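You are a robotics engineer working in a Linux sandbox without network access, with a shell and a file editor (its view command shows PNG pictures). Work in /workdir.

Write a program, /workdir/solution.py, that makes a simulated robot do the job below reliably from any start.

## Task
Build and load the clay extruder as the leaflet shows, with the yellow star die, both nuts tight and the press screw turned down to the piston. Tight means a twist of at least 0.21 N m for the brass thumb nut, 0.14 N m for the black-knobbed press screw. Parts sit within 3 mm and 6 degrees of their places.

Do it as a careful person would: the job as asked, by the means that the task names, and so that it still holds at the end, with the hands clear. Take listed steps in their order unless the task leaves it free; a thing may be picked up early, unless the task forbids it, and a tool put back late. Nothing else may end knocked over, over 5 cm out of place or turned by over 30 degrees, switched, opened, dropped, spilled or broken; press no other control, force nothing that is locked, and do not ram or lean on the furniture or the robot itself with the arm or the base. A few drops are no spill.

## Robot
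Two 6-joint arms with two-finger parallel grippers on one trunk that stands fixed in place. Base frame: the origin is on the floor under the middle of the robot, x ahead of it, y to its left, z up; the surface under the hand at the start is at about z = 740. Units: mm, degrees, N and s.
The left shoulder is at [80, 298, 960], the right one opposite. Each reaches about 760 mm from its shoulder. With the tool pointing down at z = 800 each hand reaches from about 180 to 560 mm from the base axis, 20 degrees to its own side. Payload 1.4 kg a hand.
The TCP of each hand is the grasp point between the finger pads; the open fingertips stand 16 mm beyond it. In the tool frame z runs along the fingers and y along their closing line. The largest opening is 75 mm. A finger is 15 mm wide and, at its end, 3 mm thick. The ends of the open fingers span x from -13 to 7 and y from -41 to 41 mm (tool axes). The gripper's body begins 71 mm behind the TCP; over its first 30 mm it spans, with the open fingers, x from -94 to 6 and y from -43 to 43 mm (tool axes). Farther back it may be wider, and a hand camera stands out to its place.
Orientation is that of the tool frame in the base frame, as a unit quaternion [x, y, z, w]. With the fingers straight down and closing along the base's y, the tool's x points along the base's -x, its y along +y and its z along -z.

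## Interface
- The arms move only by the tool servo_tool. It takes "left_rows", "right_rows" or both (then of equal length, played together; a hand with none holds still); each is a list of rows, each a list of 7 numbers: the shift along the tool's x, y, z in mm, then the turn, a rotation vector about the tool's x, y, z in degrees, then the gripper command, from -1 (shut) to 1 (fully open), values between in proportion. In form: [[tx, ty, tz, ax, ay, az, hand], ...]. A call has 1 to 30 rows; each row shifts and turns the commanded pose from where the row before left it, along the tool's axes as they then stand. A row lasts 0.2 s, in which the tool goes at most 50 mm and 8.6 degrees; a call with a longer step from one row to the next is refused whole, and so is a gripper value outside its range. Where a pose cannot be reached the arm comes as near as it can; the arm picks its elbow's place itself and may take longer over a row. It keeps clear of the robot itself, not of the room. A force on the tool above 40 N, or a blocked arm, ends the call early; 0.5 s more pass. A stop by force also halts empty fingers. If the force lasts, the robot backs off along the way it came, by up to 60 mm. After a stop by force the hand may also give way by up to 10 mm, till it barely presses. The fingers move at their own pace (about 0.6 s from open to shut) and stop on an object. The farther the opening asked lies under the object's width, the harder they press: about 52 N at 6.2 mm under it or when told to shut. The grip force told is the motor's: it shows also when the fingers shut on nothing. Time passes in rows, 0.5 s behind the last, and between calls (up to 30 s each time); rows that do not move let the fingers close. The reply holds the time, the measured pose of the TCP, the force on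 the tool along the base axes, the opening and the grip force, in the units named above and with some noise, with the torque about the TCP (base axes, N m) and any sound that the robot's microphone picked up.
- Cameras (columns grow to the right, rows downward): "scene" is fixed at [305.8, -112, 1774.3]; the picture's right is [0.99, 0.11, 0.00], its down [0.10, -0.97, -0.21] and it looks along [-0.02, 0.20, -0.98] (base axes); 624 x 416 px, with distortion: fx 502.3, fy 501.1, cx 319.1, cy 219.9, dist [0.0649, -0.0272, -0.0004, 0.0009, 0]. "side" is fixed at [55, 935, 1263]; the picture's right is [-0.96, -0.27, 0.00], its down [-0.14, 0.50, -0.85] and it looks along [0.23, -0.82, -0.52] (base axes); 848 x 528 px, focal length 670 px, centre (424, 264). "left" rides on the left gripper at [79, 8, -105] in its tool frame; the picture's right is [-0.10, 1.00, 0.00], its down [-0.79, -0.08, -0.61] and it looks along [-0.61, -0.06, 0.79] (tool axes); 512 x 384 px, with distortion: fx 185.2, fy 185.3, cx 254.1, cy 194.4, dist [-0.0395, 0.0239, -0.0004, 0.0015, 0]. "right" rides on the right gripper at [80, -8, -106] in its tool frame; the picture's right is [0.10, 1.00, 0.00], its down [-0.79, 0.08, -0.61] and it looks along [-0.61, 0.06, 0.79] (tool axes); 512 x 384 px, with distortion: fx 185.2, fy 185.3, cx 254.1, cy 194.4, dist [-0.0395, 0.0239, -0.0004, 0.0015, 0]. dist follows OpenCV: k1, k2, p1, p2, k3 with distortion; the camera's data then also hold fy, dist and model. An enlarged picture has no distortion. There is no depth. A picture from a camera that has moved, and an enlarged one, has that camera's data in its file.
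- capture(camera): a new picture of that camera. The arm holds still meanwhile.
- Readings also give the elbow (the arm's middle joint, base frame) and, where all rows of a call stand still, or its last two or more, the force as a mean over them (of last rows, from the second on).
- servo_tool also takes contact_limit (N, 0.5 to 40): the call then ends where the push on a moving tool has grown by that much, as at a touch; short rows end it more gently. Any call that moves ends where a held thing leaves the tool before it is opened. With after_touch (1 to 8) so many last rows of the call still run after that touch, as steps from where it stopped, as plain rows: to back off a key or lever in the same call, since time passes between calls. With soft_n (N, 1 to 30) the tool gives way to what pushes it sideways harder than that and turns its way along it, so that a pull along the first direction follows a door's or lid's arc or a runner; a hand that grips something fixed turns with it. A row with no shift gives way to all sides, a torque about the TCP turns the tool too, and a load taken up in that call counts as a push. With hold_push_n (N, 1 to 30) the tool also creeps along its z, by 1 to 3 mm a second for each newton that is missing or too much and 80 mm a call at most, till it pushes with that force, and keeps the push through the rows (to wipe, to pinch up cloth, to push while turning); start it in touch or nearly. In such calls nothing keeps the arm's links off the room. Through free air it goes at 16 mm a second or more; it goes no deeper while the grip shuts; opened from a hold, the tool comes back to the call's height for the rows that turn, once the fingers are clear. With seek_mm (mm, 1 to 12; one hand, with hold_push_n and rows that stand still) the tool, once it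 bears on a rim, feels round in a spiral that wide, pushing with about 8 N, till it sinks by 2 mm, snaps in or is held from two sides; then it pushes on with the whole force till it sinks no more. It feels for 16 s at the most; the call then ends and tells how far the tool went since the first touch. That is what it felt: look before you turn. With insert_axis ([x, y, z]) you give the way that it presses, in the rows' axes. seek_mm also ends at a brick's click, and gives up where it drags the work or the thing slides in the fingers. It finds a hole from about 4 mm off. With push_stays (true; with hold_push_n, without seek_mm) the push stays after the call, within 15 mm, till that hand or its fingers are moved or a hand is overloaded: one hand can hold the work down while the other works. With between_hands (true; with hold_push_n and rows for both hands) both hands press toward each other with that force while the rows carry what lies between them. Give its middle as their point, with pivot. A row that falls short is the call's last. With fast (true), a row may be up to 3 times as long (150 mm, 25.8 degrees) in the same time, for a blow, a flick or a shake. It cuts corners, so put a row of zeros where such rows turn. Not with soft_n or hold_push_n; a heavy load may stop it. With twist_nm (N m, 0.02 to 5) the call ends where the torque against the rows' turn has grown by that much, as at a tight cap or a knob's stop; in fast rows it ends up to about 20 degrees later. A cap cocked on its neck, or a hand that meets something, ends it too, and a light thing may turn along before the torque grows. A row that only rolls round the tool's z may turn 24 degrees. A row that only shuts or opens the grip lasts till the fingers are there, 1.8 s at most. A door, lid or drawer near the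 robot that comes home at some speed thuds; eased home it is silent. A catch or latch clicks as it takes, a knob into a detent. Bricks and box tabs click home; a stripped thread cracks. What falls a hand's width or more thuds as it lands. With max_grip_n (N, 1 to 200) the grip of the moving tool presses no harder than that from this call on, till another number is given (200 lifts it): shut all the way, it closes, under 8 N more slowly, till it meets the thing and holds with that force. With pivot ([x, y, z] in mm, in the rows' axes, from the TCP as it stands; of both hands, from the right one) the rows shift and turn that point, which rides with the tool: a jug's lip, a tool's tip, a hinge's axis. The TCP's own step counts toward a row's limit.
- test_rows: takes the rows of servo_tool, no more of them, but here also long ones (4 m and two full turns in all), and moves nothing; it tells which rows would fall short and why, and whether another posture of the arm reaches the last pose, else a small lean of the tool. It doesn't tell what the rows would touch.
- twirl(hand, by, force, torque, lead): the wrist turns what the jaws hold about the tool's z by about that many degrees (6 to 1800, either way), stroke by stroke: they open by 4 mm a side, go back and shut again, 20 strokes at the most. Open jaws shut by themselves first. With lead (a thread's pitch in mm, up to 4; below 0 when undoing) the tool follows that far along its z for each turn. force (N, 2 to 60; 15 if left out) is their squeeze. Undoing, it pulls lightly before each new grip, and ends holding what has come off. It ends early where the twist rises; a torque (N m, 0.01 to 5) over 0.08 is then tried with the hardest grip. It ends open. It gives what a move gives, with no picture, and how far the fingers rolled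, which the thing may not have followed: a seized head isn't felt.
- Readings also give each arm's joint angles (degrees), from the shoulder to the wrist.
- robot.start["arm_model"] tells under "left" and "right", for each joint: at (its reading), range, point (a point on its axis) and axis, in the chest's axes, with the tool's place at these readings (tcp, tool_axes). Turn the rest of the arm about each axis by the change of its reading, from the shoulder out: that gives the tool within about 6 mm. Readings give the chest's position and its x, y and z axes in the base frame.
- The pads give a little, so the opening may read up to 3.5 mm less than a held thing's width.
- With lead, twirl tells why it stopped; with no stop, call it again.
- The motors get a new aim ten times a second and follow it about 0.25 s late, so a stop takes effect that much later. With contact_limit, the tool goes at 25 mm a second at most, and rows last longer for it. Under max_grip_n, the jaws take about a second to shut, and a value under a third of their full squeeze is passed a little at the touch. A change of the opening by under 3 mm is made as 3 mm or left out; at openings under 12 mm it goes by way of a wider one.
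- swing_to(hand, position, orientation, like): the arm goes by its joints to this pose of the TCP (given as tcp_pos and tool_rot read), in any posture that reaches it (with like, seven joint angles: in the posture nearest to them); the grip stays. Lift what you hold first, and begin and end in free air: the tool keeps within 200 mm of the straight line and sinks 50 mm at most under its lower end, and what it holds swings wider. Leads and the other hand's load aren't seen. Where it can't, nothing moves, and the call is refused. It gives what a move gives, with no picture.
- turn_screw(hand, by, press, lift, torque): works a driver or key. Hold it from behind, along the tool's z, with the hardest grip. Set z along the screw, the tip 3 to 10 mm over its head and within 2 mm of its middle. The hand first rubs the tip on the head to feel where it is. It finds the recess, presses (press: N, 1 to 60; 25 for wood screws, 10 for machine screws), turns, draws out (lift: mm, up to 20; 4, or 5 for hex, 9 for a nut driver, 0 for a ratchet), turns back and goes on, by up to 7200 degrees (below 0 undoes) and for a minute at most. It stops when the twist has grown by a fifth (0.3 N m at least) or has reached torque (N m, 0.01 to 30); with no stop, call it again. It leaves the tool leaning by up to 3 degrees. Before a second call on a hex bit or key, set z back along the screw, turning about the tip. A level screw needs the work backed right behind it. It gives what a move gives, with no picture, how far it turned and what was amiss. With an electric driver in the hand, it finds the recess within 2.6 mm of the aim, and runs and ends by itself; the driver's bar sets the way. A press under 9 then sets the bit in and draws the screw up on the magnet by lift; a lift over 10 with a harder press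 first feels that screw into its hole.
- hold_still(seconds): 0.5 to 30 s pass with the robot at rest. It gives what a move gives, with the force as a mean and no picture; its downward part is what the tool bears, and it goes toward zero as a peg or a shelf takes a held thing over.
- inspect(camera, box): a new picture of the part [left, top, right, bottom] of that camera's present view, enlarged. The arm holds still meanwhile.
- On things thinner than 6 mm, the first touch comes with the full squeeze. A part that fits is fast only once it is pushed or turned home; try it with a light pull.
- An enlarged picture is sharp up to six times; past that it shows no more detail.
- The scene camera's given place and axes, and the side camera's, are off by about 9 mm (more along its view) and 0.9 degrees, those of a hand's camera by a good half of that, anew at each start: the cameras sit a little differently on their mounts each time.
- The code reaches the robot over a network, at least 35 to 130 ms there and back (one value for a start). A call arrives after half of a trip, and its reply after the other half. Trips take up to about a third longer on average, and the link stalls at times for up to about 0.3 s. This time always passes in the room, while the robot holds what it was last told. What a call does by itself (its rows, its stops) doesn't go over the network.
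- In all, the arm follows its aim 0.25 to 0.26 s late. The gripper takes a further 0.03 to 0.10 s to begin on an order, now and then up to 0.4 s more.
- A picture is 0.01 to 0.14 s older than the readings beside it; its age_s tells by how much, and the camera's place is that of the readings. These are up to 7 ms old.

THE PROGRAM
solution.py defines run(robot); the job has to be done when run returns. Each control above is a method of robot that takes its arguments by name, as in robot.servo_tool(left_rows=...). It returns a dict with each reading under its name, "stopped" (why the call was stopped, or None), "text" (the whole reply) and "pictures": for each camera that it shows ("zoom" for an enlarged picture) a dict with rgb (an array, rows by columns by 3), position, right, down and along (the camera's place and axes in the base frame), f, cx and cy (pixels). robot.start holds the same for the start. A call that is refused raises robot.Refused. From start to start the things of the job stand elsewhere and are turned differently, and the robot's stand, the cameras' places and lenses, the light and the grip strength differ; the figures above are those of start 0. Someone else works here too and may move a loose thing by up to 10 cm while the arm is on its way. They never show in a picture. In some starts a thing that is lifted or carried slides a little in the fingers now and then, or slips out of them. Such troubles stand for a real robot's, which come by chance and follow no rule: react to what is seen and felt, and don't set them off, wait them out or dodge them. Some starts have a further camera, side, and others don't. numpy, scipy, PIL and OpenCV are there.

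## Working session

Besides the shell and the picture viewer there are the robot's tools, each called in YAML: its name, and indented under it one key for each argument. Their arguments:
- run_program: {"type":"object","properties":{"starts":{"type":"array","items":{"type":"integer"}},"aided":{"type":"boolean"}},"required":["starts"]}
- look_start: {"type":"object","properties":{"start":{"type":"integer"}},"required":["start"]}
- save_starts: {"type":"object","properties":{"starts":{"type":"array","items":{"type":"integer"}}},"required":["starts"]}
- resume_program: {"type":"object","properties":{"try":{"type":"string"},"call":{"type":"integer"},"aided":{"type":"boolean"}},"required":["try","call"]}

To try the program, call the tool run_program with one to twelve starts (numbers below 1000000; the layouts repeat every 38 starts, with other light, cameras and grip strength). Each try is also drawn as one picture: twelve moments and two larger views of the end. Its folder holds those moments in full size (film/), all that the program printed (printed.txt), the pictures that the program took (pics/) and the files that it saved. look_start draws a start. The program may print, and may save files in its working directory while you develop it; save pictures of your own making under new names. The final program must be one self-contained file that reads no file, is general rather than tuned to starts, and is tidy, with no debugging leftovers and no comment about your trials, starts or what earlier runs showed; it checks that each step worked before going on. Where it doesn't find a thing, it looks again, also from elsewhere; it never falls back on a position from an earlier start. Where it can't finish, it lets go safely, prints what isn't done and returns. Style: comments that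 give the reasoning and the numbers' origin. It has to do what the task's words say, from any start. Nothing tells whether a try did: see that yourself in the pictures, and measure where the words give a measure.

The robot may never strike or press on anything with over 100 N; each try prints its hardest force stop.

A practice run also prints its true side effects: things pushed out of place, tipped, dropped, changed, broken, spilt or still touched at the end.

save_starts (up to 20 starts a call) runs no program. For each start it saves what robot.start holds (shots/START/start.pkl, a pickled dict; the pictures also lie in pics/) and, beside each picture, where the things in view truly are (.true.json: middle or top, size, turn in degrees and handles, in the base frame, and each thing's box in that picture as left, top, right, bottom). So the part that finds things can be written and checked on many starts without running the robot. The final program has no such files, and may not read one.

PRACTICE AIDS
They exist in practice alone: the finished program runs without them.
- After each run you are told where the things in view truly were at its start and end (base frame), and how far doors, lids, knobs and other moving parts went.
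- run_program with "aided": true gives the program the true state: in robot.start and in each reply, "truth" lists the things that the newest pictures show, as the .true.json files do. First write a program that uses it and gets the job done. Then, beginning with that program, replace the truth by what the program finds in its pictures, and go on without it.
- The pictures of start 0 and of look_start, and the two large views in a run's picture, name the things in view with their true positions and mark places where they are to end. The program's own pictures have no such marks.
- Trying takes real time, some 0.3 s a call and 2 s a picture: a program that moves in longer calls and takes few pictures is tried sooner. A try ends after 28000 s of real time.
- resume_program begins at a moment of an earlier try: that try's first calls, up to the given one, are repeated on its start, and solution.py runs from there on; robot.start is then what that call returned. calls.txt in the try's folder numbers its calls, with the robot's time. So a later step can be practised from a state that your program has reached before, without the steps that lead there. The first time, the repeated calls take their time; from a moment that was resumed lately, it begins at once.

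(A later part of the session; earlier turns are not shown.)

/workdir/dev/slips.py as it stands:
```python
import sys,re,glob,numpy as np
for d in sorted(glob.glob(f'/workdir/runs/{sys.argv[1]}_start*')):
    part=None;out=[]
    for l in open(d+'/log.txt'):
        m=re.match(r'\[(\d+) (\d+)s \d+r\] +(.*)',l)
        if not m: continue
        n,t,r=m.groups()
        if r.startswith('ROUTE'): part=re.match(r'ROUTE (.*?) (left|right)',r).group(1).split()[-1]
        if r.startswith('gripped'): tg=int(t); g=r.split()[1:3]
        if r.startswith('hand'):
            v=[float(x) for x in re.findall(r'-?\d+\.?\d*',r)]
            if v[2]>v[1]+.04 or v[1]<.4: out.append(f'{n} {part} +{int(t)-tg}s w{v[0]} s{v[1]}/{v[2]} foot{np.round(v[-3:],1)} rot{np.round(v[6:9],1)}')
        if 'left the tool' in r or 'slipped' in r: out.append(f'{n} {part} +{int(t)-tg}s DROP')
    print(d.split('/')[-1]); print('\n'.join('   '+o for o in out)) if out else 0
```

```bash
cd /workdir; sed -n 1,480p src/80_job.py
```

```text
# -------------------------------------------------------------------- the job

class Job:
    """What is known of the bench, and the steps that build the extruder on it."""

    def __init__(self, robot):
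        self.robot = robot
        self.arms = [Arm(robot, name) for name in SHOULDERS]
        # Until the bench is found, all that is lower than the rods' tips counts as solid.
        self.fixtures = [Thing(PLATFORM), Thing(Shape(Box(400, 900, 700, 905, x=600)))]
        self.loose, self.built, self.clutter = [], [], []
        self.stand = self.scene_camera = None
        self.surveyed = None    # the scene camera's picture at the last survey
        self.doubted = []       # where a close look or a grip has missed a part
        self.cleared = []       # the kinds that have been moved aside, once for each time
        self.leg = None         # the present or last carry of a part
        self.gripped = None     # where the held part last sat for certain, in the tool's frame
        self.aimed_at = None    # the arm and the tool pose to blame for a setback
        self.inserting = False  # whether the held part is in a grip that serves at its seat

    def things(self, but=None):
        return [t for t in (*self.fixtures, *self.clutter, *self.loose, *self.built) if t is not but]

    def travel(self, arm, goal, margin=20):
        path = free_path(arm, goal, [GROUND, *self.things()], arm.held, margin)
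        if len(path) == 1:
            arm.go(goal, pace=28 if arm.held else 42)
        else:
            arm.follow(path, pace=28 if arm.held else 42)

    def park(self, arm):
        """Swings the arm out to its side, clear of the other arm and of the scene camera's view."""
        goal = np.array([85 if arm.name == "left" else -85, -5, 12, -14, 0, 0])
        if abs(goal - arm.q).max() > 5:
            self.travel(arm, goal)

    def only(self, arm):
        for other in self.arms:
            if other is not arm:
                self.park(other)

    def find_bench(self):
        for arm in sorted(self.arms, key=lambda arm: -abs(arm.tool[1, 3])):
            self.park(arm)
        self.scene_camera, base = find_bench(self.robot)
        self.fixtures = [Thing(Shape(BLOCK)), Thing(PLATFORM, base)]
        self.stand = Thing(STAND)
        self.built = [self.stand]
        for arm in self.arms:
            arm.model.given_shoulder = base @ SHOULDERS[arm.name]
            arm.model.update()

    def lookouts(self, arm, points):
        """Random postures from which the hand's camera sees all the points, each with the room round it."""
        toward = apply(inv(arm.model.shoulder), points.mean(0))
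        middle = np.array([np.degrees(np.arctan2(toward[1], toward[0])), 30, 10, -17, 0, 0])
        for q in middle + np.random.default_rng(1).uniform(-1, 1, (2500, 6)) * (35, 40, 45, 33, 30, 80):
            q[3] -= q[1] + q[2]     # drawn as the hand's pitch
            seen = apply(inv(arm.model.frames(q, 0)[6] @ arm.model.mount), points)
            # The hand camera sees 54 degrees to the sides and 46 up; the fingers fill its lower part.
            if (room(q) > 10 and (abs(seen[:, 0]) < seen[:, 2]).all() and norm(seen.mean(0)) < 520
                    and (abs(seen[:, 1] + .25 * seen[:, 2]) < .6 * seen[:, 2]).all()):
                yield q, gap(arm, q, [GROUND, *self.things()], enough=80)

    def calibrate(self, arm):
        """Looks at the stand from postures that tell most about the arm's errors."""
        self.only(arm)
        postures = [(q, room_left, arm.model.camera(q, 0)[1]) for q, room_left in self.lookouts(arm, STAND.corners)]
        for _ in range(min(14, len(postures))):
            known = len(arm.model.records)
            if known >= 8:
                return
            margin = 35 if known else 75    # before the first picture the hand may be 40 mm off

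            def worth(posture):
                q, room_left, slopes = posture
                gain = np.linalg.slogdet(arm.model.REST + slopes @ arm.model.cov @ slopes.T)[1]
                return gain - abs(q - arm.q).max() / 50 - 100 * (room_left < margin)

            q = postures.pop(int(np.argmax([worth(p) for p in postures])))[0]
            self.travel(arm, q, margin=30 if known else 60)
            sight = arm.look(self.loose, None, Shape(Box(75, 110, 0, ROD_TOP + 20)).corners)
            found = sight.find_camera(wide=known < 4)
            if found.score > .4 and found.count > 30:
                gained = np.linalg.inv(found.cov) - np.linalg.inv(sight.doubt)
                arm.model.learn(arm.q, arm.trail, found.pose, gained)
        raise Setback(f"the {arm.name} camera does not find the stand")

    def missing(self):
        """The kinds of the parts that are neither built in nor known to lie about."""
        kinds = [step.kind for step in STEPS]
        for part in (*self.built[1:], *self.loose):
            kinds.remove(part.kind)
        return kinds

    def doubts(self, spot):
        """How often a part has been missed at that spot."""
        return sum(norm((spot - other)[:2]) < 12 for other in self.doubted)

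    def overview(self):
        for arm in self.arms:
            self.park(arm)
        return zoom(self.robot, "scene")

    def unmoved(self, things, view):
        """Those things that look the same in the scene camera's view as at the last survey, or are hidden."""
        kept = []
        for thing in things:
            before, points = self.surveyed.tone, apply(thing.place, thing.shape.skin)
            change = norm(view.tone * np.median(before / view.tone, (0, 1)) - before)[..., None]
            pixels = view.project(apply(inv(self.scene_camera), points))
            shown = view.shows(pixels)
            for built in self.built:
                local = inv(built.place)
                shown &= ~built.shape.hides(apply(local, points), (local @ self.scene_camera)[:3, 3])
            # Grain changes the tone by less than 1; a thing that has moved changes it along most of its edges.
            say('   change', getattr(getattr(thing, 'kind', 0), 'name', 'clutter'), (view.sample(change, pixels)[shown] > 1.5).sum() / max(shown.sum(), 1), np.percentile(view.sample(change, pixels), 70))
            if (view.sample(change, pixels)[shown] > 1.5).sum() <= .3 * shown.sum():
                kept.append(thing)
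        return kept

    def anything_moved(self):
        things = self.loose + self.clutter
        return self.unmoved(things, self.overview()) != things

    def survey(self, wanted=None):
        """Finds the loose things anew. For a wanted part that the scene camera misses, the hands look round."""
        whole = self.overview()
        tiles = [Shape(Box(120, 110, TABLE, 40, x, y)).corners for y in range(-400, 401, 200) for x in (-120, 100)]
        survey = Survey([whole, *map(self.scene_view, tiles)], self.scene_camera, self.stand)
        found = self.fit_stand(Sight(survey.views, self.scene_camera, spread(.1, .02), self.things()))
        say('  scene stand', found.score, found.count, untwist(found.pose))
        moved = norm(apply(found.pose, STAND.corners) - apply(self.stand.place, STAND.corners)).max()
        if found.score > .45 and moved > 3:     # a smaller shift is left to the hands' cameras
            self.move_stand(found.pose)
        self.loose = [part for part in self.loose if part.perched or self.unmoved([part], whole)]
        self.clutter, self.surveyed = survey.find_clutter(), whole
        self.add_parts(survey)
        self.clutter += survey.find_pale_dies([self.fixtures[0], *self.built, *self.loose])
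        for base in (self.stand, self.fixtures[0]):
            if wanted in self.missing():
                self.seek_on(base, wanted, survey)
        for x, y in product((-90, 130), (0, 200, -200, 400, -400)):
            if wanted not in self.missing() or any(part.kind is wanted for part in self.loose):
                return
            self.look_round(self.arms[y < 0], x, y)
        self.add_parts(survey, wary=False)

    def scene_view(self, points):
        return zoom(self.robot, "scene", apply(inv(self.scene_camera), points), 1)

    def view_from(self, arm, eye, region):
        """Brings the hand's camera as near to the eye point as it gets with the region in view, if at all."""
        postures = [q for q, room_left in self.lookouts(arm, region) if room_left > 40]
        if postures:
            self.only(arm)
            self.travel(arm, min(postures, key=lambda q: norm(arm.model.camera(q, 0)[0][:3, 3] - eye)))
        return bool(postures)

    def look_round(self, arm, x, y):
        """Seeks the missing parts about a spot, with a hand's camera from straight above."""
        region = Shape(Box(100, 100, TABLE, 0, x, y)).corners
        if self.view_from(arm, (x, y, 300), region):
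            quarters = [(region + corner * (1, 1, 0) + (0, 0, 20)) / 2 for corner in region[region[:, 2] == 0]]
            sight = arm.look([], None, *quarters)
            self.add_parts(Survey(sight.views, sight.camera, self.stand))

    def seek_on(self, base, kind, survey):
        """Seeks a part that may have landed on the base or against it, from above and from both sides."""
        things, region, relief = self.things(), base.surround(25), Relief(self.things())
        spots = grid(region.min(0), region.max(0), 4.5)
        spots[:, 2] = relief.under(spots) + 10
        spots = spots[[survey.share(kind.colour, spot + kind.disc) > .3 for spot in spots]]
        if len(spots) == 0:
            return
        region = Shape(Box(*np.ptp(spots, axis=0)[:2] / 2 + 30, 0, spots[:, 2].max() + 30,
                           *(spots.min(0) + spots.max(0))[:2] / 2)).corners
        sights = [Sight([self.scene_view(region)], self.scene_camera, spread(.7, .02), things)]
        for arm, side in zip(self.arms, (1, -1)):
            if self.view_from(arm, base.middle * (1, 1, 0) + (-140, 150 * side, 340), region):
                sights.append(arm.look([GROUND, *things], region))
        fits = rummage(sights, kind, spots, relief)
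        say('SEEK', kind.name, len(spots), len(sights), [(round(float(f.score), 2), round(f.count), apply(f.pose, kind.head).round(), round(lean(f.pose))) for f in fits[:4]], dump(locals()))
        for found in fits:
            part = Part(kind, found.pose, perched=True)
            if (found.score > .33 and self.doubts(part.middle) < 2
                    and survey.share(kind.colour, apply(part.place, kind.inside)) > .4):
                # A slug that has fallen into the barrel is where it belongs, and can't be taken out.
                home = kind is SLUG and self.built[-1].distance(part.middle[None]) < -5
                (self.built if home else self.loose).append(part)
                return

    def add_parts(self, survey, wary=True):
        for thing in (*self.fixtures[1:], *self.clutter):
            survey.claim(thing)
        self.loose += survey.find_parts(self.missing(), [self.fixtures[0], *self.built, *self.loose],
                                        lambda spot: wary * self.doubts(spot))
        say('SURVEY', [(p.kind.name, p.place[:3, 3].round(), round(lean(p.place))) for p in self.loose], len(self.clutter))

    def stack_before(self, step):
        """The parts of all earlier steps, at their seats."""
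        number = next(n for n, other in enumerate(STEPS) if other is step)
        return [Thing(s.kind.shape, self.stand.place @ s.spot @ shift(z=s.seat)) for s in STEPS[:number]]

    def resting_sites(self, kind, place, things):
        """For each arm, the ways to take a part from a place or lay it there."""
        return [Site(arm, kind, place, self.lift_for(kind, place), things, self.play(place),
                     steepest=100 if self.over_stand(place) else 61) for arm in self.arms]

    def seat_sites(self, step, things):
        """The ways to hold a part at its seat. At the end of the arms' reach no grip
        clears the rods all the way down, and the holder must slide the rest by itself."""
        for arm, early in product(self.arms, (0, 14, 28) if step.kind is HOLDER else (0,)):
            height = step.release + early
            site = Site(arm, step.kind, self.stand.place @ step.spot @ shift(z=height), max(ROD_TOP + 12 - height, 25),
                        things, play=3, slant=30, steepest=100, turns=2 * bool(step.kind.pitch))
            blind = (site.tools @ arm.model.mount)[..., 2, 2] > .2      # the camera looks up, away from the stand
            site.costs += early / 2 + 10 * blind
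            if step.kind is SCREW:      # held by the knob's faces it swings too easily to be set on its thread
                site.costs[SCREW.widths == KNOB_THICK] = np.inf
            yield site

    def route(self, part, step, things, aside=False, clear_of=()):
        """The first leg of the cheapest way to the seat and whether it is the only one, or None.

        A part that is only moved aside for now must stay within reach when its step comes.
        A leg costs about 5; laying the part down on the way is counted as 8 more.
        """
        starts = self.resting_sites(part.kind, part.place, things)
        things = things + (self.stack_before(step) if aside else [])
        ends = list(self.seat_sites(step, things))
        way, least = None, 60
        for start, end in () if aside else product(starts, ends):
            if leg := best_leg(start, end, least):
                way, least = (leg, True), leg.cost
        detours = []
        spots = self.free_spots(part.kind, part.kind.rests(lean(part.place)), [*things, *clear_of])
        for place in (T for T in spots if norm((T - part.place)[:3, 3]) > 60) if least > 14 else ():
            stops = self.resting_sites(part.kind, place, things)
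            for start, stop in zip(starts, stops):
                if first := best_leg(start, stop, least - 9):
                    for again, end in product(stops, ends):
                        if second := best_leg(again, end, least - 8 - first.cost):
                            way, least = (first, False), first.cost + second.cost + 8
                    detours.append((-first.cost - lean(place) / 10, (first, False)))
        if not way and detours and lean(part.place) > 45:       # a tipped part may need more legs
            return best(detours, 1)[0]
        return way

    def over_stand(self, place):
        return (abs(apply(inv(self.stand.place), place[:3, 3])[:2]) < STAND.high[:2] + 5).all()

    def play(self, place):
        """By how much the fingers must open beyond a part's width; the rods leave them little room."""
        return 4 if self.over_stand(place) else 7

    def lift_for(self, kind, place):
        """How far a part must be lifted before it may be carried off, or the hand to be clear of it."""
        heights = apply(place, kind.shape.corners)[:, 2]
        return max(HOVER, np.ptp(heights) - 60, (ROD_TOP + 10 - heights.min()) * self.over_stand(place))

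    def free_spots(self, kind, rests, things):
        """Places on the board, well clear of all else, where a part could lie in one of these ways."""
        for rest in rests:
            rest = settled(kind, shift(-120) @ rest, self.stand)
            for x, y in product((-160, -125, -90, -50, -10, 60), range(-275, 276, 50)):
                place = shift(*(x, y) - apply(rest, kind.head)[:2]) @ rest
                skin = apply(place, kind.shape.skin[::3])
                on_board = BOARD.distance(skin * (1, 1, 0) - (0, 0, 6)).max() < -5
                if on_board and clearance(np.c_[skin, 0 * skin[:, 0]], things) > 15:
                    yield place

    def slide(self, arm, T, stride=25):
        """Takes the tool straight up or down to T, in strides that each correct the one before.
        A way up ends with the arm's reach. Returns by how much the tool stays below its goal."""
        start = arm.tool
        while T[2, 3] > start[2, 3] and room(arm.rough_joints(T)) < 3:
            T = shift(z=-3) @ T
        n = int(np.ceil(norm((T - start)[:3, 3]) / stride))
        for k in range(1, n + 1):
            arm.go(arm.joints(shift(z=(start[2, 3] - T[2, 3]) * (1 - k / n)) @ T), pace=12)
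        return T[2, 3] - arm.tool[2, 3]

    def lift(self, arm, rise):
        """Takes the hand straight up. A short first stride tells if it is caught, before it drags anything."""
        start = arm.tool
        for height in (12, rise) if rise > 14 else (12,):
            if all(self.slide(arm, shift(z=height) @ start) > 8 for _ in range(2)):
                arm.relax()
                raise Stuck(f"the {arm.name} hand is caught")

    def look_at(self, arm, thing, margin=12):
        return arm.look([GROUND, *self.things()], thing.surround(margin))

    def measure(self, arm, part):
        """Measures a loose part with the hand's camera."""
        kind, sight, head = part.kind, self.look_at(arm, part, 22), apply(part.place, part.kind.head)
        sight.hiders.remove(part)
        if part.perched:
            found = sight.find(kind.shape, part.place, spread(3, 3, 1.5, 3, 3, 3), wide=True)
        else:
            found = locate(sight, kind, head, kind.lies_like(part.place), self.stand, on_top=False, tries=600)
        say('  measure', kind.name, found.score, found.count, apply(found.pose, kind.head) - head, lean(found.pose))
        # A poor fit may only be due to the light, if the part has been found there again.
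        enough = (.25 if kind.round else .45) * (.6 if self.doubts(part.middle) else 1)
        if found.score < enough + .25:
            askew = rummage([sight], kind, grid(head - 18, head + 19, 3), Relief(self.things(part)))[0]
            say('  askew', askew.score, askew.count, apply(askew.pose, kind.head) - head, lean(askew.pose))
            if askew.score > max(found.score, enough) + .15 and askew.count > .6 * found.count:
                found = askew
        if found.score < enough:
            self.doubted.append(part.middle)
            self.loose.remove(part)
            raise Setback(f"the {kind.name} is not where it was")
        part.place = found.pose
        # The other dies, one green and one blue, have the same outline, and glare may bleach them from afar.
        if kind is DIE and sight.greenish(apply(part.place, kind.inside)):
            self.loose.remove(part)
            self.fixtures.append(part)
            raise Setback("this die is not the yellow one")

    def pick(self, part, leg):
        """Takes the part and lifts it, unless a close look shows that the grip must be planned anew."""
        arm, kind, grip = leg.arm, part.kind, part.kind.grips[leg.grip]
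        width, lift, play = kind.widths[leg.grip], self.lift_for(kind, part.place), self.play(part.place)
        self.only(arm)
        arm.opening = min(75, width + (play if self.over_stand(part.place) else 24))
        self.travel(arm, arm.joints(shift(z=lift) @ leg.start))
        if self.over_stand(part.place):
            self.slide(arm, shift(z=HOVER) @ leg.start)
        self.measure(arm, part)
        tools = kind.alike(part.place) @ grip
        tool = tools[norm((tools - leg.start)[:, :3, :3].reshape(-1, 9)).argmin()]
        change, q, things = untwist(inv(leg.start) @ tool), arm.rough_joints(tool), self.things(part)
        above = shift(z=HOVER - 15) @ tool
        if (norm(change[:3]) > 15 or norm(change[3:]) > 12 or min(room(q), room(arm.rough_joints(above))) < 1
                or gap(arm, q, things, width + play) < 0):
            self.back_off(arm)
            return False
        opening = arm.opening = max((min(75, width + extra) for extra in (18, 14, 10, 7, play)),
                                    key=lambda w: min(gap(arm, q, things, w), (w - width) / 2))
        self.slide(arm, above)
        arm.settle(above, (2.5, min(2, (opening - width) / 4), 5))
        self.slide(arm, shift(z=1) @ tool, 15)
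        arm.settle(tool, (2.5, 2, 1.3))
        off = untwist(inv(arm.tool) @ tool)
        if norm(off[:3]) > 7:
            raise Setback(f"the hand does not get to the {kind.name}")
        arm.grip(0, max_grip_n=kind.squeeze)
        say('  gripped', width, arm.width, off)
        if not arm.grips(width):
            arm.grip(opening)
            self.doubted.append(part.middle)
            raise Setback(f"the fingers missed the {kind.name}")
        self.loose.remove(part)
        # The flat pads have centred the part between them and turned it square.
        arm.held, part.place = part, twist(off * (1, 0, 1, 0, 1, 0)) @ inv(grip)
        self.leg, self.gripped = leg._replace(start=tool), part.place
        self.lift(arm, lift)
        return True

    def check_hand(self, arm, suspected=None):
        """Measures how the part sits in the fingers, since it may have slid or dropped.

        Edges behind the part can feign a slide. They look different from higher up,
        so a suspected slide is believed only if a picture from there shows it, too.
        """
        part = arm.held
        if not arm.grips(part.kind.widths[self.leg.grip]):
            raise Setback(f"the {part.kind.name} slipped out of the fingers")
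        sight = arm.look(self.things(), Thing(part.shape, arm.tool @ part.place).surround(10))
        sight.doubt, tool, kind, before = spread(.1, .03), arm.tool, part.kind, self.gripped

        def fit(place, slide, swing):
            return sight.find(part.shape, tool @ place, held_doubt(kind, place, slide, swing), wide=True)

        # Each fit comes with the lead in score that it needs over the plain one.
        fits = [(fit(before, 0, 0), 0), (fit(before, 4, 8), .04 if suspected is None else .15)]
        if suspected is not None:
            fits.append((fit(suspected, .8, 1.5), .04))
        elif max(found.score for found, _ in fits) < .45:
            fits.append((fit(find_swung(sight, kind, tool, before), 2, 4), .2))
        choice = np.argmax([found.score - lead for found, lead in fits])
        place = inv(tool) @ fits[choice][0].pose
        say('  hand', arm.width, fits[0][0].score, max(f.score for f, _ in fits[1:]), untwist(place @ inv(before)), 'choice', choice, [round(float(f.score), 2) for f, _ in fits], 'foot', (place - part.place)[:3, 3])
        if choice and suspected is None:
            self.slide(arm, shift(z=15) @ tool)
            return self.check_hand(arm, place)
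        part.place = place
        if choice:
            self.gripped = place
            if abs(untwist(place @ inv(before))[4]) > 20:   # the hand would no longer fit where it was to go
                self.inserting = False
                raise Setback(f"the {kind.name} has swung in the fingers")

    def let_go(self, arm):
        """Opens only as far as there is room: between the rods, fingers would wedge and lift the stand."""
        arm.relax()
        widths = [min(75, arm.width + 1.5 + extra) for extra in (12, 9, 6, 4.5, 3)]
        arm.grip(next((w for w in widths if gap(arm, arm.q, self.things(), w) > 2), widths[-1]))
        arm.held = None

    def leave(self, arm):
        """Lets the held part go where it is, on the stand."""
        part, place = arm.held, arm.tool @ arm.held.place
        self.let_go(arm)
        part.place, part.perched, part.rejected = place, True, False
        self.loose.append(part)

    def set_down(self, arm, tool, place):
        """Lays the held part down at the place, with the tool near the given pose."""
        part, self.aimed_at = arm.held, (arm, tool)
        lift = self.lift_for(part.kind, place)
        self.travel(arm, arm.joints(shift(z=lift) @ tool))
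        self.check_hand(arm)
        tool = self.aim(arm, tool, place)
        self.slide(arm, shift(z=4) @ tool)
        arm.bear(tool, (0, 0, -1), part.middle, 4)
        self.let_go(arm)
        part.place, part.perched = place, part.perched and self.over_stand(place)
        self.loose.append(part)
        self.slide(arm, shift(z=lift) @ tool)

    def put_away(self, arm):
        """Lays the held part down where that is easiest as it sits in the fingers, or else where it was taken."""
        part, things = arm.held, self.things()
        skin = apply(self.leg.start @ part.place, part.shape.skin)
        back = shift(z=max((floor_under(skin, self.stand) - skin[:, 2]).max(), 0)) @ self.leg.start
        plans = [(-np.inf, (back, back @ part.place))]
        for place in self.free_spots(part.kind, part.kind.rests(180), things):
            site = Site(arm, Held(part, arm.width), place, self.lift_for(part.kind, place), things)
            if found := best_attitude([site]):
                cost, (tool,) = found
                plans.append((-cost - lean(place) / 20, (tool, place)))
        say('PUT AWAY', part.kind.name, max(p[0] for p in plans), untwist(best(plans, 1)[0][1]))
        self.set_down(arm, *best(plans, 1)[0])

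    def next_leg(self, part, step, aside=False):
        """The part to move next, its leg, and whether that ends at the seat; or None.
        If loose parts bar every way, the nearest of those is moved aside first."""
        if way := self.route(part, step, self.things(part), aside):
            return part, *way
        if self.route(part, step, [thing for thing in self.things() if thing not in self.loose], aside):
            around = Thing(Shape(Cylinder(130, 0, 80)), shift(*part.middle[:2]))
            for other in sorted(self.loose, key=lambda other: norm(other.middle - part.middle))[1:4]:
                if way := self.route(other, LAST_STEP[other.kind], self.things(other), True, [around]):
                    return other, *way

    def take(self, part, leg, direct):
        """Makes one leg with the part. Tells whether it is now held in a grip that serves at its seat."""
        say('ROUTE', part.kind.name, leg.arm.name, leg.cost, part.kind.widths[leg.grip], untwist(part.kind.grips[leg.grip] @ DOWN), leg.end[:3, 3], direct)
        self.leg, self.aimed_at = leg, (leg.arm, leg.start)
        if not self.pick(part, leg):
            return False
        self.aimed_at = leg.arm, leg.end
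        if not direct:
            self.set_down(leg.arm, leg.end, leg.end @ inv(part.kind.grips[leg.grip]))
        return direct

    def grip_cost(self, kind, place, things, limit):
        """The cost of the easiest grip on a part at that place, or the limit."""
        legs = [best_leg(site, site, limit) for site in self.resting_sites(kind, place, things)]
        return min([leg.cost for leg in legs if leg], default=limit)

    def shoves(self, part):
        """The fingertips' tracks for the free pushes on a part, best first: those
        to where a grip is easy, or else toward open space."""
        kind, things, skin = part.kind, self.things(part), apply(part.place, part.shape.skin)
        centre, head = apply(part.place, np.array([kind.centre, kind.head]))
        low, yaws, ways, rated = skin[:, 2].min(), range(0, 360, 30), [], []
        if kind is SCREW and 45 < lean(part.place) < 135:
            # It slides only along its axis. Pushed on its knob, it rolls like a cone whose apex lies beyond its tip.
            apex = shift(*apply(part.place, (0, 0, -23)))
            ways = [(apex @ Rz(turn) @ inv(apex), head, (head[2], head[2] + 12)) for turn in (9, -9)]
            yaws = np.degrees(np.arctan2(part.place[1, 2], part.place[0, 2])) + np.array([0, 180])
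        ways += [(shift(*10 * Rz(yaw)[:3, 0]), centre, (low + 7, min(centre[2] + 3, low + 18))) for yaw in yaws]
        for stride, point, heights in ways:
            way = (apply(stride, point) - point) / norm(apply(stride, point) - point)
            rear = point + way * (((skin - point) @ way).min() - 5)
```

```bash
cd /workdir; cat /tmp/slips.py; cat build.py; cat src/90_run.py
```

```text
import re,glob,collections,numpy as np
np.set_printoptions(precision=1,suppress=True,linewidth=200)
N=collections.Counter(); S=collections.defaultdict(list); per=collections.defaultdict(list)
for f in sorted(sum((glob.glob(f'runs/{r}_start*/log.txt') for r in ('036','040','046','047','050','052','055')),[])):
    kind=None; first=False; g=0
    for l in open(f):
        n=re.match(r'\[(\d+)',l); 
        if not n: continue
        n=int(n.group(1))
        if m:=re.search(r'ROUTE (.*?) (left|right) \S+ (\S+)',l): kind=m.group(1).split()[-1]; w=m.group(3)
        elif ' gripped ' in l: N[kind]+=1; first=True; g=n
        elif (m:=re.search(r'\]   hand (\S+) (\S+) (\S+) \[(.*?)\]',l)) and first:
            first=False; x=np.array(m.group(4).split(),float)
            if abs(x[2])>2.5 or abs(x[4])>5: per[f[5:-8]].append(f'{kind}~({x[0]:.0f},{x[2]:.0f},{x[4]:.0f}d)')
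        elif 'SETBACK' in l and 'left the tool' in l and first:
            first=False; per[f[5:-8]].append(f"{kind.upper()}/{w}@+{n-g}r{re.search(r'row (.)',l).group(1)}")
print(N)
for k,v in per.items(): print(k,int(k.split('start')[1])%38,' '.join(v))
"""build.py [final | tail.py ...]: joins src/*.py into dev/ext.py; solution.py = that plus optional dev tails. final strips say()/checkpoint() lines."""
import glob,sys,re
src=''.join(open(f).read() for f in sorted(glob.glob('/workdir/src/*.py'))).rstrip()+'\n'
open('/workdir/dev/ext.py','w').write(src)
if len(sys.argv)>1 and sys.argv[1]=='final':open('/workdir/solution.py','w').write(re.sub(r'(?m)^ *(say|checkpoint)\(.*\n','',src))
elif len(sys.argv)>1:open('/workdir/solution.py','w').write(src+'\n\n'+''.join(open('/workdir/dev/'+t).read() for t in sys.argv[1:]))


def run(robot):
    job, done = Job(robot), 0
    try:
        job.prepare()
        while done < len(STEPS) and job.carry_out(done + 1, STEPS[done]):
            done += 1
    except Setback as trouble:
        print(f"Could not begin: {trouble}.")
    job.finish()
    if done < len(STEPS):
        print("Not done:", ", ".join(step.kind.name for step in STEPS[done:]))
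```

```bash
cd /workdir; sed -n 480,941p src/80_job.py
```

```text
            rear = point + way * (((skin - point) @ way).min() - 5)
            place, track = part.place, [rear - 9 * way]
            for n in range(1, 10):
                place, rear = stride @ place, apply(stride, rear)
                track.append(rear)
                if clearance(np.c_[apply(shift(z=3) @ place, part.shape.skin), np.zeros(len(skin))], things) < 0:
                    break
                if n % 3 == 0:
                    end = settled(kind, place, self.stand)
                    x, y, _ = apply(end, kind.centre)
                    worth = min(np.hypot(x, y), 180) / 10 - abs(x + 100) / 20 - self.grip_cost(kind, end, things, 40)
                    rated.append((worth, [[(x, y, z) for x, y, _ in track] for z in heights]))
        return best(rated, 20)

    def plan_push(self, part):
        """The arm and the poses of the shut fingers for the best push that it can make, or None."""
        lift = self.lift_for(part.kind, part.place)
        for tracks in self.shoves(part):
            plans = []
            for arm, track in product(self.arms, tracks):
                sites = [Site(arm, Poke, shift(*spot), lift * (n in (0, len(track) - 1)),
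                              self.things(part if n else None), play=0) for n, spot in enumerate(track)]
                if push := best_attitude(sites):
                    plans.append((-push[0], (arm, push[1])))
            if plans:
                say('PUSH', part.kind.name, part.middle, np.array(track)[[0, -1], :2].ravel(), best(plans, 1)[0][1][0][2, 3], max(p[0] for p in plans))
                return best(plans, 1)[0]

    def push(self, part, arm, tools):
        """Pushes a part that no grip reaches a little way off, and finds it again."""
        lift = self.lift_for(part.kind, part.place)
        self.only(arm)
        arm.grip(0, max_grip_n=15)
        self.travel(arm, arm.joints(shift(z=lift) @ tools[0]))
        self.loose.remove(part)
        arm.failures.append(tools[0])
        self.slide(arm, shift(z=20) @ tools[0])
        arm.settle(shift(z=20) @ tools[0], (2, 2, 3))
        self.slide(arm, tools[0], 10)
        for tool in (*tools[1:], tools[-2]):
            arm.go(arm.joints(tool), pace=5)
        self.lift(arm, lift)
        self.survey(part.kind)

    def at_risk(self, part):
        """Whether the part may be out of reach when it is due: because it may roll off
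        over the board's far edge, or because the stack will bar every easy grip."""
        if 45 < lean(part.place) < 135 and apply(part.place, part.kind.head)[0] > BOARD.high[0] - 20:
            return True
        things = [*self.fixtures, *self.clutter, self.stand, *self.stack_before(LAST_STEP[part.kind])]
        near = norm((part.middle - self.stand.middle)[:2]) < 220
        return near and self.grip_cost(part.kind, part.place, things, 14) == 14

    def clear_ahead(self, step):
        """Moves the parts of later steps to safer places while they can still be reached."""
        for kind in LAST_STEP:
            while kind is not step.kind and self.cleared.count(kind) < 5:
                part = next((part for part in self.loose if part.kind is kind and self.at_risk(part)), None)
                way = part and self.next_leg(part, LAST_STEP[kind], aside=True)
                if not (way or part and (plan := self.plan_push(part))):
                    break
                self.cleared.append(kind)
                if way:
                    self.take(*way)
                else:
                    self.push(part, *plan)

    def fetch(self, step):
        """Gets a part into a grip that serves at its seat, laying it down on the way if need be."""
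        self.clear_ahead(step)
        for _ in range(7):
            parts = [part for part in self.loose if part.kind is step.kind]
            if not parts:
                raise Setback(f"the {step.kind.name} is not to be seen")
            part = min(parts, key=lambda part: norm(part.place[:3, 3] - step.spot[:3, 3]))
            if way := self.next_leg(part, step):
                if self.take(*way):
                    return
            elif plan := self.plan_push(part):
                self.push(part, *plan)
            else:
                self.loose.remove(part)     # perhaps it was seen wrongly
                raise Setback(f"no hand gets at the {part.kind.name}")
        raise Setback(f"the {step.kind.name} does not come into a good grip")

    def move_stand(self, place):
        for part in self.built[1:]:
            part.place = place @ inv(self.stand.place) @ part.place
        self.stand.place = place

    def fit_stand(self, sight):
        """From some sides little of the stand shows, so the parts that sit closely on its rods are fitted too."""
        rigid = [self.stand, *(part for part in self.built[1:] if part.kind in (HOLDER, SPACER, YOKE))]
        sight = Sight(sight.views, sight.camera, sight.doubt, [h for h in sight.hiders if h not in rigid])
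        level = shift(*self.stand.place[:2, 3]) @ Rz(heading(self.stand.place))
        found = sight.find(Group(*rigid), level, spread(1, 1, .2, .05, .05, .5))
        if found.score < .55:
            pushed = sight.find(Group(*rigid), level, spread(6, 6, .2, .05, .05, 4), wide=True)
            return pushed if pushed.score > found.score + .08 else found
        return found

    def find_stand(self, arm, region, elsewhere=True):
        """Measures the stand, if possible from where the hand is, and returns the pictures with one of the region."""
        held = [Thing(arm.held.shape, arm.tool @ arm.held.place)] if arm.held else []
        sight = arm.look([*self.things(), *held], None, region)
        found = self.fit_stand(sight)
        say('  stand', found.score, found.count, untwist(found.pose))
        if found.score < .4 or found.count < 60:
            back = arm.q
            if not (elsewhere and self.view_from(arm, (-150, 0, 330), STAND.corners)):
                raise Setback("the stand is not where it was")
            sight = self.find_stand(arm, region, elsewhere=False)
            self.travel(arm, back)
            return sight
        sight.doubt = carried(found.cov, inv(sight.camera) @ found.pose)
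        self.move_stand(found.pose)
        if len(self.built) > 2:     # the stand alone, since the parts on its rods have some play
            self.move_stand(sight.find(STAND, found.pose, spread(.5, .5, .1, .02, .02, .3), self.stand).pose)
        return sight

    def find_seat(self, arm, step):
        """Where the held part has to go."""
        near = Thing(Shape(Box(35, 75, step.entry - 20, step.entry)), self.stand.place)
        sight = self.find_stand(arm, near.surround(0))
        seat = self.stand.place @ step.spot
        for part in self.built[1:]:
            if part.kind is step.into:
                found = sight.find(part.shape, part.place, spread(.7, .7, .15, .1, .1, .4), part)
                seat[:3, 3] += seat[:3, :2] @ (inv(seat) @ found.pose)[:2, 3]
        say('  seat', untwist(self.stand.place), 'off', (inv(self.stand.place @ step.spot) @ seat)[:2, 3])
        return seat

    def aim(self, arm, planned, place):
        """The tool pose near the planned one that brings the held part to the place."""
        part = arm.held
        would = inv(place) @ planned @ part.place
        alike = 360 / len(part.kind.turns)
        yaw = heading(would) if part.kind.round else round(heading(would) / alike) * alike
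        return place @ Rz(yaw) @ inv(part.place)

    def feel_in(self, arm, mouth, depth, reach=2.5):
        """Slides the held part to and fro over the mouth, pressing lightly; tells whether it sank in.

        The sweeps run along the arm's reach, each a little further to one side. The hand's height
        is known to 2 mm only, so over a shallow seat it first touches the rim to learn it.
        """
        part, axes = arm.held, arm.axes_at(mouth)

        def foot():
            return (inv(axes) @ arm.tool @ part.place)[:3, 3]

        def press(spot, force, rows, yaw=0):
            tool = self.aim(arm, self.leg.end, pose(mouth[:3, :3], apply(axes, spot)) @ Rz(yaw))
            arm.bear(tool, axes[:3, :3] @ force, part.place[:3, 3], rows)
            say('  press', np.array(spot), np.array(force), 'foot', foot(), 'turn', untwist(tool @ inv(arm.tool))[3:], np.array(arm.reply['ft_force']))
            if norm(foot()[:2]) > (8.5 if part.kind in (SPACER, NUT) else 13):
                raise Setback(f"the {part.kind.name} slid off its seat")
            return foot()[2]

        if depth < SHALLOW:
            sunk = max(press((-RIM, 0, -5), (0, 0, 0), 5), -1.5) - .55 * depth
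        else:
            sunk = -3
            if foot()[2] < sunk or press((0, 0, -6.5), (0, 0, 0), 5) < sunk:
                return True
        drag, way = (.6, 1) if depth < SHALLOW else (.3, -np.sign(foot()[0]))
        for sweep, side in enumerate(np.array((0, 1, 1, -1, -1, 2, 2, -2, -2, 0)) * reach / 3):
            end = reach * min(1 + sweep / 4, 1.6)
            for push in range(4):
                x, y, _ = foot()
                # A bar that doesn't slide may be on one rod only; a slight turn finds the other.
                yaw = (0, 1.3, -1.3, 0)[push] * way * (part.kind in (HOLDER, YOKE) and sweep > 0)
                if press((way * end, 1.6 * side - .6 * y, -1), (way * drag, 0, -2.5), 3 if push else 5, yaw) < sunk:
                    return True
                if way * foot()[0] > .5 * end or drag == 3:
                    break
                drag = min(drag + (.15 if way * (foot()[0] - x) > 2.5 else .5), 3)     # once sliding, it runs on
            drag, way = .65 * drag + .25, -way
        return False

    def lower(self, arm, step, goal):
        """Lets the held part down to a height over its seat, and there draws it toward the middle."""
        part, seat, pull = arm.held, self.stand.place @ step.spot, np.zeros(2)
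        force = 1.5 * (goal < step.seat + 3)

        def foot():
            return (inv(seat) @ arm.tool @ part.place)[:3, 3]

        for _ in range(14):
            before = foot()[2]
            to = max(goal, before - 16)
            push = seat[:3, :3] @ (*pull, -force * (to == goal))
            arm.bear(self.aim(arm, self.leg.end, seat @ shift(z=to)), push, part.place[:3, 3],
                     int(abs(before - to) / 4) + 2)
            say('  lower', to, pull, foot(), np.array(arm.reply['ft_force']))
            if foot()[2] > to + (6 if to > goal else 2.6):
                if step.entry == ROD_TOP and foot()[2] < min(goal + 30, ROD_NECK - 20):
                    return      # well down the rods, it slides the rest more easily by itself
                if not self.feel_in(arm, seat @ shift(z=max(foot()[2], goal + 5.6)), 6, 1.5):
                    if foot()[2] < goal + 5:    # perhaps it has only slid in the fingers; a look will tell
                        return
                    break
            elif to == goal:
                if norm(foot()[:2]) < 1 or norm(pull) > 1:
                    return
                pull -= .7 * foot()[:2] / norm(foot()[:2])
        raise Setback(f"the {part.kind.name} jams")

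    def catch_thread(self, arm, seat):
        """Turns the held part a little, since it would tip off if let go before. A light pull tests it."""
        part = arm.held
        axis = seat @ shift(z=(inv(seat) @ arm.tool @ part.place)[2, 3])
        tools = [axis @ Rz(-yaw) @ inv(axis) @ self.aim(arm, self.leg.end, axis) for yaw in range(0, 26, 5)]
        arm.bear(tools[0], (0, 0, -2.5), part.place[:3, 3], 4)
        say('  centred', (inv(seat) @ arm.tool @ part.place)[:3, 3])
        arm.follow([arm.joints(tool) for tool in tools[1:]], pace=10, push=2)
        low = arm.tool[2, 3]
        arm.bear(shift(z=8.5) @ tools[-1], (0, 0, 0), PADS, 4)
        say('  pull', (inv(seat) @ axis)[:3, 3], (inv(seat) @ arm.tool @ part.place)[:3, 3], arm.tool[2, 3] - low)
        if arm.tool[2, 3] > low + 3:
            raise Setback(f"the {part.kind.name} does not catch its thread")
        arm.bear(tools[-1], (0, 0, 0), PADS, 3)

    def insert(self, step):
        arm = self.leg.arm
        part, top = arm.held, max(ROD_TOP + 12, step.release + 25)
        seat, depth = self.stand.place @ step.spot, step.entry - step.release
        release = (inv(seat) @ self.leg.end @ inv(part.kind.grips[self.leg.grip]))[2, 3]

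        def at(z):
            return self.aim(arm, self.leg.end, seat @ shift(z=z))

        extra = min((0, 7, 14), key=lambda dz: arm.strain(arm.rough_joints(at(top + dz))) - dz / 10)
        self.travel(arm, arm.joints(at(top + extra)))
        self.check_hand(arm)
        seat = self.find_seat(arm, step)
        if top > step.entry + 20:
            arm.settle(at(top), (2.5, 1.5, 5), part.place)
            self.slide(arm, at(step.entry + 12))
            self.check_hand(arm)
            seat = self.find_seat(arm, step)
        aside = arm.axes_at(seat)[:3, 0] * -RIM * (depth < SHALLOW)
        arm.settle(shift(*aside) @ at(step.entry + 6), (2.5, .7, 4), part.place)
        entered = self.feel_in(arm, seat @ shift(z=step.entry), depth)
        if entered and step.entry > ROD_NECK > step.release:
            entered = self.feel_in(arm, seat @ shift(z=ROD_NECK), 6, 1.5)
        if part.kind.pitch:
            self.catch_thread(arm, seat)
        elif entered or depth < SHALLOW:    # in a shallow seat it can't fall, and a look will tell
            self.lower(arm, step, release)
        else:
            raise Setback(f"the {part.kind.name} does not go in")
        tool = arm.tool
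        self.leave(arm)
        self.slide(arm, shift(z=25) @ tool)
        self.confirm(arm, part, step)
        self.slide(arm, shift(z=max(25, top - release - 10)) @ tool, 35)

    def confirm(self, arm, part, step):
        """Counts the part as built in, if a picture shows it at its seat."""
        seat = step.spot @ shift(z=step.release if part.kind.pitch else step.seat)
        left = inv(self.stand.place @ seat) @ part.place
        part.place = self.stand.place @ seat @ shift(*left[:2, 3]) @ Rz(heading(left))
        sight = self.find_stand(arm, part.surround(12))
        found = sight.find(part.shape, part.place, spread(1.5, 1.5, 1.5, 2, 2, 1 + part.kind.spin), part, wide=True)
        if found.count > 20 and found.score < .4:
            askew = sight.find(part.shape, part.place, spread(4, 4, 3, 15, 15, 1 + part.kind.spin), part, wide=True)
            found = askew if askew.score > found.score + .1 else found
        off = inv(self.stand.place @ seat) @ found.pose
        say('placed', part.kind.name, arm.width, found.score, found.count, untwist(off))
        part.place = found.pose
        if found.count > 20:        # the barrel may hide the slug
            if found.score < .25:
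                self.loose.remove(part)
                raise Setback(f"the {part.kind.name} did not stay at its seat")
            # Threads and the barrel leave play; the tile's recess is only 2 deep.
            slack = {NUT: 2.5, SCREW: 2.5, SLUG: 2.5, TILE: .65}.get(part.kind, 1)
            turned = not part.kind.round and min(abs(heading(off @ T)) for T in part.kind.turns) > 4
            if turned or norm(off[:2, 3]) > 2.8 * slack or abs(off[2, 3]) > 2 * slack or lean(off) > 2.5 * slack:
                part.rejected = True
                raise Setback(f"the {part.kind.name} does not sit right")
        self.loose.remove(part)
        self.built.append(part)
        part.place = self.stand.place @ seat @ Rz(heading(off) if part.kind.round else 0)

    def landed(self, step):
        """Whether a part that left the fingers early has slid into its seat by itself."""
        seat = Part(step.kind, self.stand.place @ step.spot @ shift(z=step.seat))
        near = [part for part in self.loose if part.kind is step.kind and not part.rejected
                and norm(part.middle - seat.middle) < 12]
        if near and not step.kind.pitch and self.view_from(self.arms[0], (-150, 0, 300), seat.surround(40)):
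            with suppress(Setback):
                self.confirm(self.arms[0], near[0], step)
                return True
        return False

    def plan_strokes(self, part, step):
        """The arm and the grip that best turn the part, and the headings of one stroke."""
        kind, plans = part.kind, []
        for arm in self.arms:
            site = Site(arm, kind, shift(*part.place[:2, 3], step.seat + 1), 25, self.things(part),
                        play=12, slant=42, steepest=100)
            if stroke := best_stroke(site, np.flatnonzero(kind.widths == kind.width), STROKE // 15):
                cost, grip, first = stroke
                plans.append((-cost - 2 * (arm is not self.leg.arm), (arm, grip, first)))
        if not plans:
            raise Setback(f"no hand can turn the {kind.name}")
        arm, grip, first = best(plans, 1)[0]
        say('STROKES', arm.name, -max(p[0] for p in plans), untwist(kind.grips[grip] @ DOWN), first)
        return arm, kind.grips[grip], np.linspace(first, first - STROKE, 17)

    def find_on_thread(self, arm, part):
        """Finds the part anew, since each stroke may push the loose stand a little.
        Its height follows from the turns more exactly than from a picture."""
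        found = self.look_at(arm, part).find(part.shape, part.place, spread(1.5, 1.5, 1, .3, .3, part.kind.spin),
                                             part, wide=True)
        say('STROKE seen', found.score, untwist(inv(self.stand.place @ shift(y=round(part.place[1, 3] / 57) * 57)) @ found.pose), part.place[2, 3] - self.stand.place[2, 3])
        if found.score < .3:
            if self.doubts(part.middle):    # missed twice: it has come off
                self.built.remove(part)
            self.doubted.append(part.middle)
            raise Setback(f"the {part.kind.name} is not on its thread")
        part.place = shift(*found.pose[:2, 3], part.place[2, 3]) @ Rz(heading(found.pose))

    def take_hold(self, arm, kind, squeeze):
        """Grips a part on its thread. A hand that is a little low gets the yoke instead, which is wider."""
        arm.grip(0, max_grip_n=squeeze)
        if not -4 < arm.width - kind.width < 2:
            raise Setback(f"the fingers missed the {kind.name}")

    def thread(self, step):
        """Turns the part down stroke by stroke till it meets its seat, and tightens it."""
        part, kind = self.built[-1], step.kind
        arm, grip, headings = self.plan_strokes(part, step)

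        def tool(yaw, above=0):
            return shift(*part.place[:3, 3]) @ Rz(yaw) @ shift(z=above) @ grip

        self.only(arm)
        arm.opening, self.aimed_at = kind.width + 14, (arm, tool(headings[1]))
        self.travel(arm, arm.joints(arm.behind(tool(headings[0]), 42)))
        self.find_on_thread(arm, part)
        arm.settle(arm.behind(tool(headings[0]), 25), (3, 2, 5), tries=2)
        arm.go(arm.joints(tool(headings[0], 2)), pace=12)
        stalled = False
        for _ in range(int(2 * 360 / STROKE * (step.release - step.seat) / kind.pitch)):
            self.find_on_thread(arm, part)
            above = part.place[2, 3] - self.stand.place[2, 3] - step.seat
            if stalled and above < 1.8:
                break
            arm.settle(tool(headings[0]), (3, 3, 1.7), tries=2)
            say('    begin', (arm.tool @ inv(grip) - part.place)[:3, 3])
            self.take_hold(arm, kind, kind.turning_grip)
            path = [arm.joints(tool(yaw)) for yaw in headings]
            try:
                arm.follow(path[1:], pace=14, push=1.5 * (above > step.release - step.seat - 3), twist_nm=.15)
                stalled = False
            except Setback:
                stalled = True
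            say('    end', (arm.tool @ inv(grip) - part.place)[:3, 3], heading(arm.tool @ inv(grip)) - headings[0], arm.width, stalled, np.array(arm.reply['ft_force']), np.array(arm.reply['ft_torque']))
            done = int(np.argmin([norm(q - arm.q) for q in path]))
            part.place = shift(z=-min(above, kind.pitch * (headings[0] - headings[done]) / 360)) @ part.place
            arm.grip(kind.width + 14)
            # The way back is raised: open fingers that rub on the yoke would turn the whole stand.
            back = [tool(yaw, 4) for yaw in headings[1:done][::-1]] + [tool(headings[0])]
            arm.follow([arm.joints(T) for T in back], pace=14)
        else:
            raise Setback(f"the {kind.name} does not come down")
        checkpoint(self, 'threaded')
        self.tighten(arm, part, [tool(yaw) for yaw in np.arange(headings[2], headings[-1], -1)])
        arm.go(arm.joints(arm.behind(arm.tool, 42)), pace=12)

    def tighten(self, arm, part, tools):
        """Turns on in small steps, with the hardest grip, until the twist is enough."""
        arm.go(arm.joints(tools[0]), pace=10)
        arm.settle(tools[0], (2.5, 2.5, 1.7), tries=3)
        self.take_hold(arm, part.kind, 200)
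        torques = [0]
        for before, tool in zip(tools, tools[1:]):
            q = arm.joints(tool)
            step = 10 * (q - arm.joints(before))
            arm.send([arm.lead(q, step)])
            torques.append(arm.twist_on(apply(part.place, part.kind.head), step)[5])
            say('   tight', torques[-1], heading(arm.tool @ inv(tools[0])), arm.width, np.array(arm.reply['ft_force']), np.array(arm.reply['ft_torque']))
            if np.mean(torques[-2:]) > part.kind.tight:     # a sticking joint can feign 0.2 N m for one step
                return self.let_go(arm)
        raise Setback(f"the {part.kind.name} does not get tight")

    def back_off(self, arm):
        """Takes the hand straight up, till it and its load are above what stands near."""
        points = [apply(arm.tool, (0, 0, FINGER_Z[-1]))]
        if arm.held:
            points += list(apply(arm.tool @ arm.held.place, arm.held.shape.corners))
        tops = [apply(t.place, t.shape.corners)[:, 2].max() for t in (*self.loose, *self.built)
                if norm(t.middle[:2] - points[0][:2]) < t.shape.reach + 50]
        rise = max(tops, default=30) + 12 - np.min(points, 0)[2]
        if rise > 3:
            self.lift(arm, rise)

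    def recover(self, keep):
        """Frees both hands after a setback. A part that is still held is kept, or else put away."""
        for arm in self.arms:
            if arm.held and not arm.grips(arm.held.kind.widths[self.leg.grip]):
                arm.held = None
            if not arm.held and arm.opening == 0:
                self.let_go(arm)
            try:
                self.back_off(arm)
            except Stuck:
                if not arm.held:
                    raise
                self.leave(arm)
                self.back_off(arm)
            if arm.held and not keep:
                self.put_away(arm)

    def carry_out(self, number, step):
        """Does one of the leaflet's steps, and starts it over after each setback."""
        for attempt in range(10):
            try:
                self.aimed_at = None
                if attempt:
                    self.recover(keep=attempt % 2 and self.inserting)
                due, holding = len(self.built) <= number, any(arm.held for arm in self.arms)
                if not holding and (attempt or self.anything_moved()):
                    self.survey(step.kind if due else None)
                if due and not self.landed(step):
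                    if not holding:
                        self.inserting = False
                        self.fetch(step)
                    self.inserting = True
                    self.insert(step)
                    self.aimed_at = None
                if step.kind.pitch:
                    self.thread(step)
                return True
            except Setback as trouble:
                print(f"Setback with the {step.kind.name}: {trouble}.")
                say('SETBACK', trouble)
                if self.aimed_at:
                    arm, tool = self.aimed_at
                    arm.failures.append(tool)
        return False

    def prepare(self):
        self.find_bench()
        self.survey()
        for arm in self.arms[::-1]:
            self.calibrate(arm)
        self.fixtures[1].place = arm.model.shoulder @ inv(SHOULDERS[arm.name])
        checkpoint(self, 'prepared')

    def finish(self):
        """Puts down what is still held and takes both hands clear."""
        for _ in range(3):
            try:
                self.recover(keep=False)
                for arm in self.arms:
                    self.park(arm)
                return
            except Setback as trouble:
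                print(f"Setback while clearing the hands: {trouble}.")
```

```bash
cd /workdir; python3 /tmp/slips.py
```

```text
Counter({'nut': 164, 'screw': 163, 'spacer': 161, 'slug': 91, 'holder': 90, 'barrel': 90, 'yoke': 89, 'tile': 86, 'die': 84, 'piston': 80})
036_start11 11 screw~(-3,11,3d)
036_start14 14 screw~(-12,3,4d)
036_start39 1 BARREL/55@+4r6 barrel~(4,3,0d)
036_start56 18 screw~(1,4,2d)
036_start6 6 yoke~(1,5,-2d)
036_start7 7 screw~(2,6,-5d) screw~(1,-4,-1d)
040_start44 6 SLUG/38@+2r4 YOKE/36@+3r1
040_start45 7 screw~(6,0,-8d)
040_start46 8 BARREL/55@+2r4 spacer~(0,3,1d)
040_start49 11 holder~(2,4,-1d)
040_start51 13 tile~(4,-3,-8d)
040_start52 14 screw~(10,2,-20d)
040_start6 6 SLUG/38@+4r7 SLUG/38@+2r4 yoke~(1,5,-3d)
046_start43 5 screw~(4,-6,4d)
046_start52 14 screw~(-5,0,11d)
046_start76 0 holder~(1,3,-1d)
046_start77 1 SCREW/44.0@+2r4
046_start79 3 SCREW/11.0@+4r5 screw~(-4,3,1d)
046_start80 4 holder~(2,4,-1d) spacer~(6,10,0d)
046_start83 7 spacer~(-3,-3,-1d) screw~(-1,-4,5d)
046_start85 9 SLUG/38@+3r4
046_start87 11 screw~(12,4,-25d)
046_start90 14 holder~(2,7,-1d) screw~(-1,3,-4d)
047_start125 11 SCREW/14.3@+4r8
047_start129 15 screw~(3,-5,3d)
047_start20 20 SLUG/38@+2r4 SCREW/11.0@+4r7 screw~(-3,4,1d)
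047_start21 21 screw~(-6,0,10d)
047_start22 22 screw~(4,0,-6d)
047_start25 25 screw~(4,5,-9d)
050_start121 7 SCREW/14.3@+1r6
050_start129 15 screw~(3,-5,3d)
050_start166 14 screw~(1,5,5d)
050_start23 23 SCREW/44.0@+3r4
050_start64 26 piston~(1,-1,-6d)
050_start65 27 piston~(-1,-3,0d)
052_start204 14 screw~(-11,7,10d) holder~(2,5,-2d) spacer~(2,4,0d)
052_start30 30 screw~(-4,1,11d) SLUG/38@+4r6
052_start31 31 tile~(4,-3,-4d) HOLDER/58@+2r4 slug~(2,-0,-7d)
052_start33 33 spacer~(1,8,-1d)
052_start35 35 spacer~(2,7,-1d)
052_start37 37 holder~(4,5,-2d)
052_start97 21 screw~(0,-3,-1d)
055_start234 6 SLUG/38@+3r3
055_start242 14 screw~(-3,0,6d) HOLDER/58@+2r4
055_start244 16 SLUG/38@+2r4
055_start253 25 screw~(-3,-1,-5d)
```

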